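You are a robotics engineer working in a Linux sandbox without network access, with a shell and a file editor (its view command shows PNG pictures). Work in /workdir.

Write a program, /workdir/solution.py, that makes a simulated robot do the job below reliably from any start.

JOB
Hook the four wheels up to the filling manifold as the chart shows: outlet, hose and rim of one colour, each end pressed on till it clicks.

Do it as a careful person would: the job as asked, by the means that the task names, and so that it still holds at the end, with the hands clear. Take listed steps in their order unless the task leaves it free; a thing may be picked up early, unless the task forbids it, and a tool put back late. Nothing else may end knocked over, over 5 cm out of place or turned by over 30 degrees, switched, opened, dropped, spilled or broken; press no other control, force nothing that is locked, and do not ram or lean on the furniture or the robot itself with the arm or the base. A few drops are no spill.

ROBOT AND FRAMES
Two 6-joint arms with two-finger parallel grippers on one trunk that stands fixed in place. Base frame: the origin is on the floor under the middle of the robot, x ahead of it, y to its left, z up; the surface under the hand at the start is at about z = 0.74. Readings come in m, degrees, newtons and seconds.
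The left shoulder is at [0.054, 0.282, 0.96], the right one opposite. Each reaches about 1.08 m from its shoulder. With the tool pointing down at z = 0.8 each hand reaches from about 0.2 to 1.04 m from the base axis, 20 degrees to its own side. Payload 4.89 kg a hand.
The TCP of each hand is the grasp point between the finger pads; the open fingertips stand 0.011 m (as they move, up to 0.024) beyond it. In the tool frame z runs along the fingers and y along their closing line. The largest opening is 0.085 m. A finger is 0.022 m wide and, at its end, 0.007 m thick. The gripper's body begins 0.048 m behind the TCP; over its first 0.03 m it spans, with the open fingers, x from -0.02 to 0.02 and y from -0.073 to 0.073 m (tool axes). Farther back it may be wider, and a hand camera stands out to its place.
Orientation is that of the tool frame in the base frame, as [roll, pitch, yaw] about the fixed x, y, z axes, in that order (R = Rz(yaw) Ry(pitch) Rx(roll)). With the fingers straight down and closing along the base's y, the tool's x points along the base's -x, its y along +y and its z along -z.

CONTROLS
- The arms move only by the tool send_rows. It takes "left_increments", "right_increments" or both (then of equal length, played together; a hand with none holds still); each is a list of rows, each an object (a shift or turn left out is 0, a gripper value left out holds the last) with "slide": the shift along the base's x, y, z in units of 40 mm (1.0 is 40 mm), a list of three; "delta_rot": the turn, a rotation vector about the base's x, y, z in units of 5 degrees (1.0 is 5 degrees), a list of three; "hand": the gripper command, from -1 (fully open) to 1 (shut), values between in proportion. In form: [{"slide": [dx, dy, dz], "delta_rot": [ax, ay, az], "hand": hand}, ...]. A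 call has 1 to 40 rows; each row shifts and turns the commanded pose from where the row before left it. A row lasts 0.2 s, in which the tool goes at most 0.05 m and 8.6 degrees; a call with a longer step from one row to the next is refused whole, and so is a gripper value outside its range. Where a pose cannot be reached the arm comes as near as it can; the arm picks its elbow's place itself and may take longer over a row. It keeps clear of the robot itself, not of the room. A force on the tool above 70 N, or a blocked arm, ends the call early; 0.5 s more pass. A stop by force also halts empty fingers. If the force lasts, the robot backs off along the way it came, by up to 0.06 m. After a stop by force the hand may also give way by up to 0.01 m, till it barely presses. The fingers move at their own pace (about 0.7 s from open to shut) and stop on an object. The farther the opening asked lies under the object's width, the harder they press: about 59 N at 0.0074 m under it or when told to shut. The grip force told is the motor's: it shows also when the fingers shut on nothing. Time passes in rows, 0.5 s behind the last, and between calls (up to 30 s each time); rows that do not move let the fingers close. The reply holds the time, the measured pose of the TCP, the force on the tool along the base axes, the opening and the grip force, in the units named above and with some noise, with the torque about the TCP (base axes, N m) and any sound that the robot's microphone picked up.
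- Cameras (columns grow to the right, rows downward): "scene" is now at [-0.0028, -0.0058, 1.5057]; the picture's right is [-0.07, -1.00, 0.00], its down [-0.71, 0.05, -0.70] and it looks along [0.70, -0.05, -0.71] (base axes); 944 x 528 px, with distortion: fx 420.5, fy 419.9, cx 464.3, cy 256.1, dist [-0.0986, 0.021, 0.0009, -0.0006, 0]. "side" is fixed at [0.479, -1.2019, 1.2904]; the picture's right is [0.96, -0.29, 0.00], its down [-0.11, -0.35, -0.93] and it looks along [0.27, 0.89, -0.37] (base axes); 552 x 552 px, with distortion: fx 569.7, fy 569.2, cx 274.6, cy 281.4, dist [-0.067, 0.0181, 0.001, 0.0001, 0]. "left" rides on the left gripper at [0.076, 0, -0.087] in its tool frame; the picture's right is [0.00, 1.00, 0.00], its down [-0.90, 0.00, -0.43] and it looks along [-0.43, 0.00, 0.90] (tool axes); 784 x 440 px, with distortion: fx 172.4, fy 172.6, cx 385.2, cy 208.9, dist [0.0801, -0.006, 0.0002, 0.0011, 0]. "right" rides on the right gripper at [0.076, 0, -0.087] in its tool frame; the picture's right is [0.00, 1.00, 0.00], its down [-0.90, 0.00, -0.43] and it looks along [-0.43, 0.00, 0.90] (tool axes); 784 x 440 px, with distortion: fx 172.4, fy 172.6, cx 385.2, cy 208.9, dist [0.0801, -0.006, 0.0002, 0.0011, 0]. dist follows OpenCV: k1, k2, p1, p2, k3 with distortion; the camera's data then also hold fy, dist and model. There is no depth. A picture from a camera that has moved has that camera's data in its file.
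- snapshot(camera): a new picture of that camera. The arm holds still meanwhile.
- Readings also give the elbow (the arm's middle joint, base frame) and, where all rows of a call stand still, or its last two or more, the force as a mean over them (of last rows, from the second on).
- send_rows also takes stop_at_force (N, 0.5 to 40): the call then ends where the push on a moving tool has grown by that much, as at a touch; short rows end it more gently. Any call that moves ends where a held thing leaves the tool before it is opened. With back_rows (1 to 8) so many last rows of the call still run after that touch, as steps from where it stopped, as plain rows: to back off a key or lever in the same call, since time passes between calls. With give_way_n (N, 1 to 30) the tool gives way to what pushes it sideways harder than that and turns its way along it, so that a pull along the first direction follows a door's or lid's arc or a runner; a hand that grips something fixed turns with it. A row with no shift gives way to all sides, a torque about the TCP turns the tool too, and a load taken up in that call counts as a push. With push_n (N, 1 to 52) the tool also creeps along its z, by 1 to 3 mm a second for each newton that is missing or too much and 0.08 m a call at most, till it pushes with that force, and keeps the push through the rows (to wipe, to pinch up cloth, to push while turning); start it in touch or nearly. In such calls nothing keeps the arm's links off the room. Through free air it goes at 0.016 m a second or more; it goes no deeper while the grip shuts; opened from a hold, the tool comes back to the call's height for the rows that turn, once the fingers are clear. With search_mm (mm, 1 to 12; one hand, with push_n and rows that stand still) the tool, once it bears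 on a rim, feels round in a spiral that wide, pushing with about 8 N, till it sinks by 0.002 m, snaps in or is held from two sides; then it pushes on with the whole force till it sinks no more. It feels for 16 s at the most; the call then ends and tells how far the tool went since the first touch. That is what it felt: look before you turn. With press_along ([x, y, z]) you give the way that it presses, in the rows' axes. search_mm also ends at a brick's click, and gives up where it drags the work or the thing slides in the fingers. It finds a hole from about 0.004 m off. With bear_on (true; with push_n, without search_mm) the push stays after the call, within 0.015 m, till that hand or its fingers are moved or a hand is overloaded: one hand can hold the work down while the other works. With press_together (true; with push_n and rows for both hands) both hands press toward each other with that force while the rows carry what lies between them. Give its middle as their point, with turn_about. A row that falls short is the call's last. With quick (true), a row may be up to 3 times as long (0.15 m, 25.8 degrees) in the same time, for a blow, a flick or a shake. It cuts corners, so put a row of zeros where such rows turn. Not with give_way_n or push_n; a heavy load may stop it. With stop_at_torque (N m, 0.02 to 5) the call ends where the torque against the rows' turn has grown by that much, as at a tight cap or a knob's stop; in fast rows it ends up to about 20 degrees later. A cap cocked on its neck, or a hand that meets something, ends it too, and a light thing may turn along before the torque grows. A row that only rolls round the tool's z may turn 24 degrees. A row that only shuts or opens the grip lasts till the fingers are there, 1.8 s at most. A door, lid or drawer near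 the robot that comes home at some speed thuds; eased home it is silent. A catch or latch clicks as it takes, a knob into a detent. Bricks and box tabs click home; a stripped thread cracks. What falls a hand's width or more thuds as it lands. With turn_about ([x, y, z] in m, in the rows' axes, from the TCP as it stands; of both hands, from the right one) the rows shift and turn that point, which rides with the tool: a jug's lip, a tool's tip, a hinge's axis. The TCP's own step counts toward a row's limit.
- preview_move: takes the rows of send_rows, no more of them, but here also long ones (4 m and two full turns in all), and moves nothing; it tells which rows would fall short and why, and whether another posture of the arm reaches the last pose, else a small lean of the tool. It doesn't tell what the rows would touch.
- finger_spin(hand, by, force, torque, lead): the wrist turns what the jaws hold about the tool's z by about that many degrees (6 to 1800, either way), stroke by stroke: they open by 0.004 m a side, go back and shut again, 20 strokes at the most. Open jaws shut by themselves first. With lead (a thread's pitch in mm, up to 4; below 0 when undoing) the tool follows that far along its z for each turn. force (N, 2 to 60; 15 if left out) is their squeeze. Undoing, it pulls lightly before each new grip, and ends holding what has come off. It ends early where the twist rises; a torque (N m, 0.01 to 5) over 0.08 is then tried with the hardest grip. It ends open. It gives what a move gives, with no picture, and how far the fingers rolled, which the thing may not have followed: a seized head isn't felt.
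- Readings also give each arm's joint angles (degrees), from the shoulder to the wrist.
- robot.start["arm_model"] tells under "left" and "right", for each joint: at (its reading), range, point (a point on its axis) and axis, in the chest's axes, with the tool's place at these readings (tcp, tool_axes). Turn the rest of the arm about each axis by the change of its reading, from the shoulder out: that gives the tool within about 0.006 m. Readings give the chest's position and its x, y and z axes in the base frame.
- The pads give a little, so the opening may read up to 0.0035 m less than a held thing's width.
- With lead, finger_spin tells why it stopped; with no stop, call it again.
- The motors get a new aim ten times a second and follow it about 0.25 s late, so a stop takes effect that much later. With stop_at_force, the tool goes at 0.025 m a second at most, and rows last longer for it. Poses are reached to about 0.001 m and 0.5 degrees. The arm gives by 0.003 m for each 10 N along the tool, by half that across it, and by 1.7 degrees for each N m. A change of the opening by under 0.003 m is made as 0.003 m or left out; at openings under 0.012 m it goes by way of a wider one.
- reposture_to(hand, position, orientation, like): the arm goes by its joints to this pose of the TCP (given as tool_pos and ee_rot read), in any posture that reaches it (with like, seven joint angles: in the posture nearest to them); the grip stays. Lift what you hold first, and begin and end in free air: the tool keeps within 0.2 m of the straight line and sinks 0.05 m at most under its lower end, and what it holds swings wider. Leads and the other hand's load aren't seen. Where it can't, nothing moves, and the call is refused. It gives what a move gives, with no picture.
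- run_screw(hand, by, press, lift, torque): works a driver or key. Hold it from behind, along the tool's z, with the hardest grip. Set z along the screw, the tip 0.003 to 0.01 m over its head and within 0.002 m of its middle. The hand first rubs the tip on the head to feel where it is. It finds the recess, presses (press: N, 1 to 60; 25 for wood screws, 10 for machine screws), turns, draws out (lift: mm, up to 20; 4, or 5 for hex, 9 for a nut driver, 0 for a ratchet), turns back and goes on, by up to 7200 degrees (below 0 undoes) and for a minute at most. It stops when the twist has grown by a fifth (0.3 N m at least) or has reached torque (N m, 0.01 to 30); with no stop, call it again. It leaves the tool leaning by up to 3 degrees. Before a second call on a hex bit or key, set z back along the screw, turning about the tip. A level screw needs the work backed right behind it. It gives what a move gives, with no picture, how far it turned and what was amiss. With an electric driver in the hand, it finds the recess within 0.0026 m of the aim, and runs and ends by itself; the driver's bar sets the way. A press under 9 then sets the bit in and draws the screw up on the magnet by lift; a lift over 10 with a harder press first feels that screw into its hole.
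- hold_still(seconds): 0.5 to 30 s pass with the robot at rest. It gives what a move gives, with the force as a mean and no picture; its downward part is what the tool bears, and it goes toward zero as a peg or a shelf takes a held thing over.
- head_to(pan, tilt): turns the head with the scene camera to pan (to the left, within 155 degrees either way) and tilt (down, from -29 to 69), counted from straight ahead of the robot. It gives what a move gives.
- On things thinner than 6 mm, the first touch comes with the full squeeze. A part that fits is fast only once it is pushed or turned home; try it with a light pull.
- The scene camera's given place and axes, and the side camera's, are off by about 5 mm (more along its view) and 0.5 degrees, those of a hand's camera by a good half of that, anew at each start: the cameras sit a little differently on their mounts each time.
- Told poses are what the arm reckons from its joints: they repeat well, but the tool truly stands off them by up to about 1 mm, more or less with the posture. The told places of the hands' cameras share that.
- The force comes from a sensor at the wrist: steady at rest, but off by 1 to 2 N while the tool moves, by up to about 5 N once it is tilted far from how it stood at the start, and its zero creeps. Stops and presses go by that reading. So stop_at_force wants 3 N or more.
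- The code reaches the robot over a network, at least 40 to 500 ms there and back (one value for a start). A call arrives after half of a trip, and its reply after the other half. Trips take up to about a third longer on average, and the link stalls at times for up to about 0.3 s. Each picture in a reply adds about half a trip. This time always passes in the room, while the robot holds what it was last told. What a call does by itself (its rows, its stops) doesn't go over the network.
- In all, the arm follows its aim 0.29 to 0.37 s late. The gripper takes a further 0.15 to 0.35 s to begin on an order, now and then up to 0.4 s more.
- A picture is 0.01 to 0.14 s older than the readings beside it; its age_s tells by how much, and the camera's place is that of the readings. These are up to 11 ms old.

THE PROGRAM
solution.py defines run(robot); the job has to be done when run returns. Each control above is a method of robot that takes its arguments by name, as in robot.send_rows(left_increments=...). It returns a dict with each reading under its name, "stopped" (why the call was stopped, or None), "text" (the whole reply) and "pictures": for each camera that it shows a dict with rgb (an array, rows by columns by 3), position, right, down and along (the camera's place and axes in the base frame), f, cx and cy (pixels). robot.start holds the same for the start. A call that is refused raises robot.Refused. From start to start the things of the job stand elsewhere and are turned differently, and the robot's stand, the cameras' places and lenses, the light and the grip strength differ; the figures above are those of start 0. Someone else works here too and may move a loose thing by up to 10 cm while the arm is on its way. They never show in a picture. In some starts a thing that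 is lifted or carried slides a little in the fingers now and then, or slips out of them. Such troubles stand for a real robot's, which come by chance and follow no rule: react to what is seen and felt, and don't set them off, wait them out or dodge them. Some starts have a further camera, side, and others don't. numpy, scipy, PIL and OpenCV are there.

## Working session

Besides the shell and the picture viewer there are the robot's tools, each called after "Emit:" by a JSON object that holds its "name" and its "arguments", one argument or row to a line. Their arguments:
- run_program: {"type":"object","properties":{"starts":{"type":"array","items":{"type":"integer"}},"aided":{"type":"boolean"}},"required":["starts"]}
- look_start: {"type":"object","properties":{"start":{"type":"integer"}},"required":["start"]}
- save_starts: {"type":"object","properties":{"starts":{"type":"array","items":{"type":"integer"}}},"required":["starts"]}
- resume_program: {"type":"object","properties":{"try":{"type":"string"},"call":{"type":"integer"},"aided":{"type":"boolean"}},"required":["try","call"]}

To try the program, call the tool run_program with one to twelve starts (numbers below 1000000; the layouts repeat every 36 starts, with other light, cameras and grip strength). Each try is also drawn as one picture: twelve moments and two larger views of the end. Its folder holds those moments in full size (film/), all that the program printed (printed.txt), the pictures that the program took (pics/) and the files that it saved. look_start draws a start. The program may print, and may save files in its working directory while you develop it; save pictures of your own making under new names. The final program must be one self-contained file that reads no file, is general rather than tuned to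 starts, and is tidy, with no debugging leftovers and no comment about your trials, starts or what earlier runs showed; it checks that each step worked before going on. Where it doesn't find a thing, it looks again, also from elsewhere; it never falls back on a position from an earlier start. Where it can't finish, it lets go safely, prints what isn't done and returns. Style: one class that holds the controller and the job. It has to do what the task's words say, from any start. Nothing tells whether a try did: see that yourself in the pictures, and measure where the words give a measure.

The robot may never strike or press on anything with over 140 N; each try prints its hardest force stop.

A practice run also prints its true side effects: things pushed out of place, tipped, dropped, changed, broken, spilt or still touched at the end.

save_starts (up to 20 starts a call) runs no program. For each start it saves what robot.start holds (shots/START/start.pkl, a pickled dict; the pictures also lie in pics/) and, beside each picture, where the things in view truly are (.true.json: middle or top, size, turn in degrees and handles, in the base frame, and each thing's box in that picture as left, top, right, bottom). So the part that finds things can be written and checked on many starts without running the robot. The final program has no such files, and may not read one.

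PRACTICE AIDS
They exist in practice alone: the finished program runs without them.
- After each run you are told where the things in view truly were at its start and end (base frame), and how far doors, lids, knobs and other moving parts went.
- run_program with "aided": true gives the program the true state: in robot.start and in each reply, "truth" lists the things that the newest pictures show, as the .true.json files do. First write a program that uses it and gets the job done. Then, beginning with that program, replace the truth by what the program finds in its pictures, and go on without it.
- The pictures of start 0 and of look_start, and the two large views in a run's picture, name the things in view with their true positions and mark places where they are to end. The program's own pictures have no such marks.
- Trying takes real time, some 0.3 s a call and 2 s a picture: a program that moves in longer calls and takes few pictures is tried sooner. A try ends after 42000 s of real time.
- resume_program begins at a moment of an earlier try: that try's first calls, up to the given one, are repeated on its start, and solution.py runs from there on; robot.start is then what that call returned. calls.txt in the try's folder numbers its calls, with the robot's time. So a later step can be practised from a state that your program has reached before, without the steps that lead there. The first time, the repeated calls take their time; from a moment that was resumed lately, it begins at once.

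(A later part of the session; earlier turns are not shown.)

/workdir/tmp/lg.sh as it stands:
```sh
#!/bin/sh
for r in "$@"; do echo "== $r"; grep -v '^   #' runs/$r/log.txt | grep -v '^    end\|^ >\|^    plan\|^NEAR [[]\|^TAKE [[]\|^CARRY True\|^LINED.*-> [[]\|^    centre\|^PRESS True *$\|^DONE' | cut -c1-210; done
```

Emit:
{"name": "run_program", "arguments": {
  "starts": [240,276,186,222,192,170,174,183,54,56,57,58]
}}

```text
start 240: the program ran to its end; ended at 1699 s after 523 calls; force stops 0; side effects: none; picture: runs/040_start240/film.png
truly, at the start (base frame, m): red filling hose middle [0.759, 0.185, 0.768]; red hose plug middle [0.675, 0.404, 0.749], turned -171.0 degrees; red valve chuck middle [0.94, 0.054, 0.791], turned 72.0 degrees; green filling hose middle [0.649, -0.134, 0.744]; green hose plug middle [0.692, 0.108, 0.749], turned 171.0 degrees; green valve chuck middle [0.645, -0.373, 0.749], turned -179.0 degrees; yellow filling hose middle [0.715, 0.203, 0.745]; yellow hose plug middle [0.705, 0.382, 0.749], turned -170.0 degrees; yellow valve chuck middle [0.72, 0.032, 0.749], turned -174.0 degrees; blue filling hose middle [0.734, -0.272, 0.745]; blue hose plug middle [0.728, -0.093, 0.749], turned -170.0 degrees; blue valve chuck middle [0.736, -0.443, 0.749], turned -173.0 degrees; red-rimmed wheel middle [0.855, 0.265, 0.779], turned -90.0 degrees; yellow-rimmed wheel middle [0.926, 0.087, 0.779], turned -89.0 degrees; green-rimmed wheel middle [0.855, -0.265, 0.779], turned -90.0 degrees
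truly, at the end (base frame, m): red filling hose middle [0.88, 0.195, 0.9]; red hose plug middle [0.801, 0.075, 0.822], turned 17.0 degrees; red valve chuck middle [0.823, 0.265, 0.831], turned -1.0 degrees; green filling hose middle [0.81, -0.167, 0.951]; green hose plug middle [0.8, -0.075, 0.822], turned -10.0 degrees; green valve chuck middle [0.82, -0.265, 0.83], turned -80.0 degrees; yellow filling hose middle [0.834, 0.042, 0.916]; yellow hose plug middle [0.8, 0.025, 0.822], turned -111.0 degrees; yellow valve chuck middle [0.891, 0.087, 0.83], turned -155.0 degrees; blue filling hose middle [0.856, -0.067, 0.919]; blue hose plug middle [0.8, -0.025, 0.822], turned -70.0 degrees; blue valve chuck middle [0.914, -0.095, 0.83], turned 1.0 degrees

start 276: the program ran to its end; ended at 1184 s after 469 calls; force stops 0; side effects: fh red hose plug on the floor; fh red hose chuck on the floor; picture: runs/040_start276/film.png
truly, at the start (base frame, m): red filling hose middle [0.759, 0.185, 0.768]; red hose plug middle [0.675, 0.404, 0.749], turned -171.0 degrees; red valve chuck middle [0.94, 0.054, 0.791], turned 72.0 degrees; green filling hose middle [0.649, -0.134, 0.744]; green hose plug middle [0.692, 0.108, 0.749], turned 171.0 degrees; green valve chuck middle [0.645, -0.373, 0.749], turned -179.0 degrees; yellow filling hose middle [0.715, 0.203, 0.745]; yellow hose plug middle [0.705, 0.382, 0.749], turned -170.0 degrees; yellow valve chuck middle [0.72, 0.032, 0.749], turned -174.0 degrees; blue filling hose middle [0.734, -0.272, 0.745]; blue hose plug middle [0.728, -0.093, 0.749], turned -170.0 degrees; blue valve chuck middle [0.736, -0.443, 0.749], turned -173.0 degrees; red-rimmed wheel middle [0.855, 0.265, 0.779],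 turned -90.0 degrees; green-rimmed wheel middle [0.855, -0.265, 0.779], turned -90.0 degrees; yellow-rimmed wheel middle [0.926, 0.087, 0.779], turned -89.0 degrees
truly, at the end (base frame, m): red filling hose middle [0.56, 0.238, 0.01]; red hose plug middle [0.318, 0.19, 0.009], turned 90.0 degrees; red valve chuck middle [0.791, 0.29, 0.009], turned -98.0 degrees; green filling hose middle [0.812, -0.165, 0.95]; green hose plug middle [0.8, -0.075, 0.822], turned 0.0 degrees; green valve chuck middle [0.819, -0.266, 0.83], turned -79.0 degrees; yellow filling hose middle [0.853, 0.035, 0.916]; yellow hose plug middle [0.8, 0.025, 0.822], turned 12.0 degrees; yellow valve chuck middle [0.892, 0.085, 0.83], turned 80.0 degrees; blue filling hose middle [0.856, -0.065, 0.919]; blue hose plug middle [0.8, -0.025, 0.822], turned -70.0 degrees; blue valve chuck middle [0.914, -0.095, 0.83], turned 1.0 degrees
Not done: these hose ends are not clicked on: red plug, red chuck

start 186: the program ran to its end; ended at 1696 s after 492 calls; force stops 0; side effects: none; picture: runs/040_start186/film.png
truly, at the start (base frame, m): red filling hose middle [0.84, 0.032, 0.789]; red hose plug middle [0.688, 0.171, 0.749], turned -160.0 degrees; red valve chuck middle [1.031, 0.054, 0.762], turned 99.0 degrees; green filling hose middle [0.658, -0.173, 0.744]; green hose plug middle [0.688, 0.074, 0.749], turned -175.0 degrees; green valve chuck middle [0.632, -0.412, 0.749], turned -178.0 degrees; yellow filling hose middle [0.731, 0.162, 0.745]; yellow hose plug middle [0.738, 0.341, 0.749], turned -178.0 degrees; yellow valve chuck middle [0.719, -0.009, 0.749], turned 176.0 degrees; blue filling hose middle [0.736, -0.284, 0.745]; blue hose plug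 middle [0.719, -0.106, 0.749], turned -166.0 degrees; blue valve chuck middle [0.75, -0.455, 0.749], turned -169.0 degrees; red-rimmed wheel middle [0.846, 0.227, 0.779], turned -90.0 degrees
truly, at the end (base frame, m): red filling hose middle [0.825, 0.109, 0.948]; red hose plug middle [0.8, 0.025, 0.822], turned 0.0 degrees; red valve chuck middle [0.81, 0.226, 0.83], turned 159.0 degrees; green filling hose middle [0.794, -0.222, 0.95]; green hose plug middle [0.8, -0.125, 0.822], turned -45.0 degrees; green valve chuck middle [0.786, -0.327, 0.83], turned -89.0 degrees; yellow filling hose middle [0.847, -0.005, 0.917]; yellow hose plug middle [0.8, -0.025, 0.822], turned -111.0 degrees; yellow valve chuck middle [0.904, 0.042, 0.83], turned -161.0 degrees; blue filling hose middle [0.86, -0.115, 0.917]; blue hose plug middle [0.8, -0.075, 0.822], turned -80.0 degrees; blue valve chuck middle [0.916, -0.148, 0.83], turned 89.0 degrees

start 222: the program ran to its end; ended at 1512 s after 444 calls; force stops 0; side effects: none; picture: runs/040_start222/film.png
truly, at the start (base frame, m): red filling hose middle [0.84, 0.032, 0.789]; red hose plug middle [0.688, 0.171, 0.749], turned -160.0 degrees; red valve chuck middle [1.031, 0.054, 0.762], turned 99.0 degrees; green filling hose middle [0.658, -0.173, 0.744]; green hose plug middle [0.688, 0.074, 0.749], turned -175.0 degrees; green valve chuck middle [0.632, -0.412, 0.749], turned -178.0 degrees; yellow filling hose middle [0.731, 0.162, 0.745]; yellow hose plug middle [0.738, 0.341, 0.749], turned -178.0 degrees; yellow valve chuck middle [0.719, -0.009, 0.749], turned 176.0 degrees; blue filling hose middle [0.736, -0.284, 0.745]; blue hose plug middle [0.719, -0.106, 0.749], turned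 -166.0 degrees; blue valve chuck middle [0.75, -0.455, 0.749], turned -169.0 degrees; green-rimmed wheel middle [0.835, -0.325, 0.779], turned -89.0 degrees; red-rimmed wheel middle [0.846, 0.227, 0.779], turned -90.0 degrees
truly, at the end (base frame, m): red filling hose middle [0.76, 0.113, 0.935]; red hose plug middle [0.8, 0.025, 0.822], turned -45.0 degrees; red valve chuck middle [0.808, 0.228, 0.83], turned 101.0 degrees; green filling hose middle [0.805, -0.213, 0.949]; green hose plug middle [0.8, -0.125, 0.822], turned -11.0 degrees; green valve chuck middle [0.8, -0.326, 0.83], turned -80.0 degrees; yellow filling hose middle [0.844, -0.002, 0.917]; yellow hose plug middle [0.8, -0.025, 0.822], turned -111.0 degrees; yellow valve chuck middle [0.898, 0.045, 0.83], turned -134.0 degrees; blue filling hose middle [0.86, -0.114, 0.917]; blue hose plug middle [0.8, -0.075, 0.822], turned -80.0 degrees; blue valve chuck middle [0.915, -0.148, 0.83], turned 89.0 degrees

start 192: the program ran to its end; ended at 1616 s after 490 calls; force stops 0; side effects: none; picture: runs/040_start192/film.png
truly, at the start (base frame, m): red filling hose middle [0.806, -0.327, 0.764]; red hose plug middle [0.656, -0.202, 0.755], turned 24.0 degrees; red valve chuck middle [0.877, -0.226, 0.798], turned -153.0 degrees; green filling hose middle [0.676, -0.044, 0.744]; green hose plug middle [0.692, 0.205, 0.749], turned 173.0 degrees; green valve chuck middle [0.648, -0.284, 0.749], turned 138.0 degrees; yellow filling hose middle [0.723, 0.272, 0.745]; yellow hose plug middle [0.707, 0.45, 0.749], turned -168.0 degrees; yellow valve chuck middle [0.734, 0.101, 0.749], turned -172.0 degrees; blue filling hose middle [0.724, -0.157, 0.745]; blue hose plug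 middle [0.728, 0.022, 0.749], turned -173.0 degrees; blue valve chuck middle [0.717, -0.329, 0.749], turned -179.0 degrees; red-rimmed wheel middle [0.845, 0.272, 0.779], turned -90.0 degrees; green-rimmed wheel middle [0.837, -0.268, 0.779], turned -90.0 degrees
truly, at the end (base frame, m): red filling hose middle [0.809, 0.17, 0.949]; red hose plug middle [0.8, 0.075, 0.822], turned -180.0 degrees; red valve chuck middle [0.81, 0.273, 0.83], turned -109.0 degrees; green filling hose middle [0.799, -0.164, 0.951]; green hose plug middle [0.8, -0.075, 0.822], turned 0.0 degrees; green valve chuck middle [0.795, -0.265, 0.83], turned -80.0 degrees; yellow filling hose middle [0.862, 0.076, 0.914]; yellow hose plug middle [0.8, 0.025, 0.822], turned 69.0 degrees; yellow valve chuck middle [0.93, 0.092, 0.83], turned 66.0 degrees; blue filling hose middle [0.859, -0.053, 0.915]; blue hose plug middle [0.8, -0.025, 0.822], turned 100.0 degrees; blue valve chuck middle [0.917, -0.098, 0.83], turned 77.0 degrees

start 170: the program ran to its end; ended at 1470 s after 412 calls; force stops 0; side effects: none; picture: runs/040_start170/film.png
truly, at the start (base frame, m): red filling hose middle [0.674, -0.016, 0.744]; red hose plug middle [0.652, 0.232, 0.749], turned -179.0 degrees; red valve chuck middle [0.71, -0.256, 0.749], turned -175.0 degrees; green filling hose middle [0.911, -0.316, 0.746]; green hose plug middle [1.127, -0.428, 0.749], turned 55.0 degrees; green valve chuck middle [0.678, -0.294, 0.75], turned -170.0 degrees; yellow filling hose middle [0.745, 0.176, 0.745]; yellow hose plug middle [0.762, 0.354, 0.749], turned -178.0 degrees; yellow valve chuck middle [0.726, 0.006, 0.749], turned 178.0 degrees; blue filling hose middle [0.751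, -0.267, 0.745]; blue hose plug middle [0.747, -0.088, 0.749], turned -176.0 degrees; blue valve chuck middle [0.748, -0.439, 0.749], turned -177.0 degrees; green-rimmed wheel middle [0.868, -0.367, 0.779], turned -90.0 degrees; red-rimmed wheel middle [0.855, 0.165, 0.779], turned -90.0 degrees; blue-rimmed wheel middle [0.95, -0.198, 0.779], turned -90.0 degrees
truly, at the end (base frame, m): red filling hose middle [0.788, 0.034, 0.934]; red hose plug middle [0.8, -0.025, 0.822], turned -71.0 degrees; red valve chuck middle [0.811, 0.166, 0.83], turned -154.0 degrees; green filling hose middle [0.836, -0.235, 0.939]; green hose plug middle [0.8, -0.175, 0.822], turned 35.0 degrees; green valve chuck middle [0.83, -0.365, 0.831], turned -170.0 degrees; yellow filling hose middle [0.865, -0.03, 0.916]; yellow hose plug middle [0.8, -0.075, 0.822], turned 49.0 degrees; yellow valve chuck middle [0.925, -0.016, 0.83], turned 55.0 degrees; blue filling hose middle [0.884, -0.135, 0.902]; blue hose plug middle [0.8, -0.125, 0.822], turned -5.0 degrees; blue valve chuck middle [0.916, -0.198, 0.83], turned -112.0 degrees

start 174: the program ran to its end; ended at 1598 s after 466 calls; force stops 0; side effects: none; picture: runs/040_start174/film.png
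truly, at the start (base frame, m): red filling hose middle [0.66, 0.007, 0.744]; red hose plug middle [0.684, 0.255, 0.749], turned 179.0 degrees; red valve chuck middle [0.64, -0.234, 0.749], turned 178.0 degrees; green filling hose middle [0.714, -0.118, 0.756]; green hose plug middle [0.797, 0.109, 0.789], turned 152.0 degrees; green valve chuck middle [0.695, -0.354, 0.749], turned -150.0 degrees; yellow filling hose middle [0.723, 0.268, 0.745]; yellow hose plug middle [0.703, 0.446, 0.749], turned -167.0 degrees; yellow valve chuck middle [0.737, 0.097, 0.749], turned -171.0 degrees; blue filling hose middle [0.748, -0.237, 0.745]; blue hose plug middle [0.725, -0.059, 0.749], turned -163.0 degrees; blue valve chuck middle [0.766, -0.407, 0.749], turned -168.0 degrees; red-rimmed wheel middle [0.85, 0.27, 0.779], turned -92.0 degrees; yellow-rimmed wheel middle [0.928, 0.088, 0.779], turned -91.0 degrees
truly, at the end (base frame, m): red filling hose middle [0.833, 0.149, 0.943]; red hose plug middle [0.8, 0.075, 0.822], turned 45.0 degrees; red valve chuck middle [0.81, 0.27, 0.831], turned 90.0 degrees; green filling hose middle [0.814, -0.167, 0.952]; green hose plug middle [0.8, -0.075, 0.822], turned -57.0 degrees; green valve chuck middle [0.828, -0.27, 0.83], turned -24.0 degrees; yellow filling hose middle [0.848, 0.073, 0.919]; yellow hose plug middle [0.8, 0.025, 0.822], turned 69.0 degrees; yellow valve chuck middle [0.893, 0.089, 0.83], turned -145.0 degrees; blue filling hose middle [0.864, -0.042, 0.916]; blue hose plug middle [0.801, -0.025, 0.822], turned -90.0 degrees; blue valve chuck middle [0.912, -0.1, 0.831], turned -80.0 degrees

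start 183: the program ran to its end; ended at 2359 s after 672 calls; force stops 0; side effects: none; picture: runs/040_start183/film.png
truly, at the start (base frame, m): red filling hose middle [0.715, 0.186, 0.744]; red hose plug middle [0.743, 0.433, 0.749], turned -179.0 degrees; red valve chuck middle [0.693, -0.055, 0.749], turned -178.0 degrees; green filling hose middle [0.759, -0.024, 0.762]; green hose plug middle [0.929, 0.085, 0.756], turned 98.0 degrees; green valve chuck middle [0.707, -0.241, 0.749], turned -20.0 degrees; yellow filling hose middle [0.792, 0.345, 0.745]; yellow hose plug middle [0.808, 0.523, 0.749], turned -178.0 degrees; yellow valve chuck middle [0.773, 0.175, 0.749], turned 178.0 degrees; blue filling hose middle [0.79, -0.171, 0.745]; blue hose plug middle [0.761, 0.006, 0.749], turned -162.0 degrees; blue valve chuck middle [0.814, -0.341, 0.749], turned -166.0 degrees; red-rimmed wheel middle [0.904, 0.375, 0.779], turned -91.0 degrees
truly, at the end (base frame, m): red filling hose middle [0.861, 0.272, 0.947]; red hose plug middle [0.85, 0.176, 0.822], turned 44.0 degrees; red valve chuck middle [0.82, 0.375, 0.831], turned 79.0 degrees; green filling hose middle [0.833, -0.053, 0.945]; green hose plug middle [0.85, 0.025, 0.822], turned 125.0 degrees; green valve chuck middle [0.862, -0.172, 0.831], turned 159.0 degrees; yellow filling hose middle [0.867, 0.16, 0.903]; yellow hose plug middle [0.85, 0.125, 0.822], turned -100.0 degrees; yellow valve chuck middle [0.952, 0.186, 0.83], turned 63.0 degrees; blue filling hose middle [0.91, 0.034, 0.918]; blue hose plug middle [0.85, 0.075, 0.822], turned -99.0 degrees; blue valve chuck middle [0.966, 0.001, 0.83], turned -88.0 degrees

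start 54: the program ran to its end; ended at 1115 s after 361 calls; force stops 0; side effects: none; picture: runs/040_start54/film.png
truly, at the start (base frame, m): red filling hose middle [0.658, 0.105, 0.744]; red hose plug middle [0.677, 0.353, 0.749], turned -177.0 degrees; red valve chuck middle [0.642, -0.136, 0.749], turned 179.0 degrees; green filling hose middle [0.685, -0.147, 0.744]; green hose plug middle [0.675, 0.102, 0.749], turned -171.0 degrees; green valve chuck middle [0.695, -0.388, 0.749], turned -174.0 degrees; yellow filling hose middle [0.774, 0.229, 0.745]; yellow hose plug middle [0.821, 0.402, 0.749], turned 165.0 degrees; yellow valve chuck middle [0.727, 0.064, 0.749], turned 169.0 degrees; blue filling hose middle [0.744, -0.264, 0.745]; blue hose plug middle [0.728, -0.086, 0.749], turned -166.0 degrees; blue valve chuck middle [0.756, -0.435, 0.749], turned -170.0 degrees; red-rimmed wheel middle [0.855, 0.215, 0.779], turned -90.0 degrees; green-rimmed wheel middle [0.855, -0.315, 0.779], turned -90.0 degrees
truly, at the end (base frame, m): red filling hose middle [0.85, 0.099, 0.935]; red hose plug middle [0.8, 0.025, 0.822], turned 56.0 degrees; red valve chuck middle [0.813, 0.217, 0.83], turned 111.0 degrees; green filling hose middle [0.813, -0.213, 0.95]; green hose plug middle [0.8, -0.125, 0.822], turned -1.0 degrees; green valve chuck middle [0.819, -0.315, 0.83], turned -80.0 degrees; yellow filling hose middle [0.847, -0.009, 0.917]; yellow hose plug middle [0.8, -0.025, 0.822], turned 116.0 degrees; yellow valve chuck middle [0.899, 0.04, 0.83], turned 80.0 degrees; blue filling hose middle [0.864, -0.098, 0.917]; blue hose plug middle [0.801, -0.075, 0.822], turned -89.0 degrees; blue valve chuck middle [0.916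, -0.148, 0.83], turned -80.0 degrees

start 56: the program ran to its end; ended at 1276 s after 391 calls; force stops 0; side effects: none; picture: runs/040_start56/film.png
truly, at the start (base frame, m): red filling hose middle [0.668, 0.107, 0.751]; red hose plug middle [0.663, 0.356, 0.749], turned 180.0 degrees; red valve chuck middle [0.664, -0.133, 0.749], turned 2.0 degrees; green filling hose middle [0.651, -0.123, 0.746]; green hose plug middle [0.668, 0.125, 0.749], turned -92.0 degrees; green valve chuck middle [0.629, -0.363, 0.749], turned -177.0 degrees; yellow filling hose middle [0.763, 0.274, 0.745]; yellow hose plug middle [0.795, 0.45, 0.749], turned 177.0 degrees; yellow valve chuck middle [0.728, 0.106, 0.749], turned 173.0 degrees; blue filling hose middle [0.698, -0.196, 0.745]; blue hose plug middle [0.725, -0.019, 0.749], turned 180.0 degrees; blue valve chuck middle [0.668, -0.365, 0.749], turned 176.0 degrees; green-rimmed wheel middle [0.862, -0.272, 0.779], turned -87.0 degrees; blue-rimmed wheel middle [0.957, -0.085, 0.779], turned -87.0 degrees
truly, at the end (base frame, m): red filling hose middle [0.812, 0.173, 0.949]; red hose plug middle [0.8, 0.075, 0.822], turned 25.0 degrees; red valve chuck middle [0.825, 0.276, 0.83], turned 55.0 degrees; green filling hose middle [0.793, -0.157, 0.948]; green hose plug middle [0.8, -0.075, 0.822], turned -100.0 degrees; green valve chuck middle [0.823, -0.273, 0.831], turned 10.0 degrees; yellow filling hose middle [0.852, 0.044, 0.913]; yellow hose plug middle [0.8, 0.025, 0.822], turned -100.0 degrees; yellow valve chuck middle [0.915, 0.098, 0.83], turned -144.0 degrees; blue filling hose middle [0.861, -0.061, 0.919]; blue hose plug middle [0.8, -0.025, 0.822], turned -110.0 degrees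; blue valve chuck middle [0.923, -0.087, 0.83], turned -69.0 degrees

start 57: the program ran to its end; ended at 1259 s after 386 calls; force stops 0; side effects: none; picture: runs/040_start57/film.png
truly, at the start (base frame, m): red filling hose middle [0.626, 0.089, 0.744]; red hose plug middle [0.626, 0.338, 0.749], turned -173.0 degrees; red valve chuck middle [0.63, -0.152, 0.749], turned -176.0 degrees; green filling hose middle [0.689, 0.004, 0.744]; green hose plug middle [0.691, 0.253, 0.749], turned -173.0 degrees; green valve chuck middle [0.688, -0.237, 0.749], turned -177.0 degrees; yellow filling hose middle [0.754, 0.263, 0.745]; yellow hose plug middle [0.759, 0.441, 0.749], turned -175.0 degrees; yellow valve chuck middle [0.745, 0.091, 0.749], turned -178.0 degrees; blue filling hose middle [0.754, -0.232, 0.745]; blue hose plug middle [0.745, -0.053, 0.749], turned -169.0 degrees; blue valve chuck middle [0.758, -0.403, 0.749], turned -172.0 degrees; green-rimmed wheel middle [0.852, -0.226, 0.779], turned -92.0 degrees; red-rimmed wheel middle [0.864, 0.316, 0.779], turned -90.0 degrees; blue-rimmed wheel middle [0.95, -0.048, 0.779], turned -90.0 degrees
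truly, at the end (base frame, m): red filling hose middle [0.831, 0.198, 0.946]; red hose plug middle [0.8, 0.125, 0.822], turned 56.0 degrees; red valve chuck middle [0.83, 0.316, 0.83], turned 81.0 degrees; green filling hose middle [0.808, -0.121, 0.951]; green hose plug middle [0.8, -0.025, 0.822], turned -55.0 degrees; green valve chuck middle [0.816, -0.225, 0.83], turned -70.0 degrees; yellow filling hose middle [0.85, 0.092, 0.915]; yellow hose plug middle [0.8, 0.075, 0.822], turned 159.0 degrees; yellow valve chuck middle [0.908, 0.133, 0.83], turned -160.0 degrees; blue filling hose middle [0.857, -0.016, 0.919]; blue hose plug middle [0.8, 0.025, 0.822], turned -100.0 degrees; blue valve chuck middle [0.916, -0.048, 0.83], turned -69.0 degrees

start 58: the program ran to its end; ended at 2438 s after 761 calls; force stops 0; side effects: none; picture: runs/040_start58/film.png
truly, at the start (base frame, m): red filling hose middle [0.666, 0.159, 0.744]; red hose plug middle [0.681, 0.407, 0.749], turned -176.0 degrees; red valve chuck middle [0.654, -0.082, 0.749], turned -180.0 degrees; green filling hose middle [0.697, -0.164, 0.744]; green hose plug middle [0.699, 0.085, 0.749], turned -173.0 degrees; green valve chuck middle [0.696, -0.405, 0.749], turned -177.0 degrees; yellow filling hose middle [0.739, 0.24, 0.745]; yellow hose plug middle [0.729, 0.419, 0.749], turned -170.0 degrees; yellow valve chuck middle [0.744, 0.068, 0.749], turned -174.0 degrees; blue filling hose middle [0.763, -0.278, 0.745]; blue hose plug middle [0.716, -0.106, 0.749], turned -158.0 degrees; blue valve chuck middle [0.811, -0.443, 0.749], turned -147.0 degrees; green-rimmed wheel middle [0.84, -0.277, 0.781], turned -89.0 degrees; red-rimmed wheel middle [0.855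, 0.265, 0.779], turned -90.0 degrees
truly, at the end (base frame, m): red filling hose middle [0.784, 0.097, 0.9]; red hose plug middle [0.8, 0.074, 0.822], turned -108.0 degrees; red valve chuck middle [0.806, 0.263, 0.83], turned 170.0 degrees; green filling hose middle [0.769, -0.131, 0.904]; green hose plug middle [0.8, -0.074, 0.822], turned -2.0 degrees; green valve chuck middle [0.806, -0.298, 0.831], turned -25.0 degrees; yellow filling hose middle [0.858, 0.071, 0.917]; yellow hose plug middle [0.8, 0.025, 0.822], turned 66.0 degrees; yellow valve chuck middle [0.916, 0.087, 0.83], turned 47.0 degrees; blue filling hose middle [0.865, -0.044, 0.916]; blue hose plug middle [0.8, -0.025, 0.822], turned -88.0 degrees; blue valve chuck middle [0.916, -0.098, 0.83], turned -44.0 degrees
```

```bash
cd /workdir && ls runs | tail -30 && wc -l src/* && tmp/lg.sh 040_start276 | sed 's/SURVEY True on/S/; s/{.*//' | grep -v '^S \|^LAID\|^INCOMPLETE 8' | head -120
```

```text
036_start45
037_start156
038_start111
038_start114
038_start120
038_start134
038_start138
038_start150
038_start156
038_start168
038_start98
039_start114
039_start132
039_start134
039_start147
039_start150
039_start156
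039_start168
040_start170
040_start174
040_start183
040_start186
040_start192
040_start222
040_start240
040_start276
040_start54
040_start56
040_start57
040_start58
  162 src/a_head.py
  189 src/b_vision.py
  112 src/c_find.py
  287 src/c_find2.py
   75 src/d_arm.py
  506 src/e_plan.py
  447 src/f_job.py
 1778 total
== 040_start276
STEP 1 left red hose cost 17.3 | grasp c1.1 slant 90 open 0.036 az 131 at [0.78 0.12 0.78] beyond 0.15 | hang True to [0.73 0.12 0.77] az 90
INCOMPLETE 14 ['red plug', 'red chuck']
STEP 2 right blue plug cost 2.7 | grasp c0.1 slant 45 open 0.036 az -90 at [ 0.73 -0.1   0.75] | seat az -70 c0.0 | hang False land [ 0.74 -0.24]
INCOMPLETE 14 ['red plug', 'red chuck']
STEP 3 right blue chuck cost 1.4 | grasp c0.9 slant 45 open 0.027 az 13 at [ 0.76 -0.24  0.76] | seat az 90 c0.0 | hang False land [ 0.8  -0.03]
INCOMPLETE 14 ['red plug', 'red chuck']
STEP 4 left yellow chuck cost 4.9 | grasp c0.1 slant 45 open 0.036 az 106 at [0.72 0.04 0.75] | seat az -100 c0.0 | hang True land [ 0.73 -0.06]
INCOMPLETE 14 ['red plug', 'red chuck']
STEP 5 left yellow plug cost 0.7 | grasp c0.5 slant 55 open 0.036 az 19 at [ 0.7  -0.07  0.76] | seat az 0 c0.0 | hang False land [0.89 0.09]
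INCOMPLETE 14 ['red plug', 'red chuck']
STEP 6 right green chuck cost 1.4 | grasp c0.1 slant 45 open 0.036 az 86 at [ 0.64 -0.37  0.75] | seat az 100 c0.0 | hang False land [0.67 0.05]
INCOMPLETE 14 ['red plug', 'red chuck']
STEP 7 left green plug cost 1.3 | grasp c0.1 slant 45 open 0.036 az -68 at [0.68 0.07 0.75] | seat az 0 c0.0 | hang False land [ 0.82 -0.27]
INCOMPLETE 14 ['red plug', 'red chuck']
STEP 8 None
INCOMPLETE 14 ['red plug', 'red chuck']
STEP 9 None
INCOMPLETE 14 ['red plug', 'red chuck']
STEP 10 None
INCOMPLETE 14 ['red plug', 'red chuck']
STEP 11 None
INCOMPLETE 14 ['red plug', 'red chuck']
STEP 12 None
INCOMPLETE 14 ['red plug', 'red chuck']
STEP 13 None
real 1613.5090596675873 cpu 251.005630039
```

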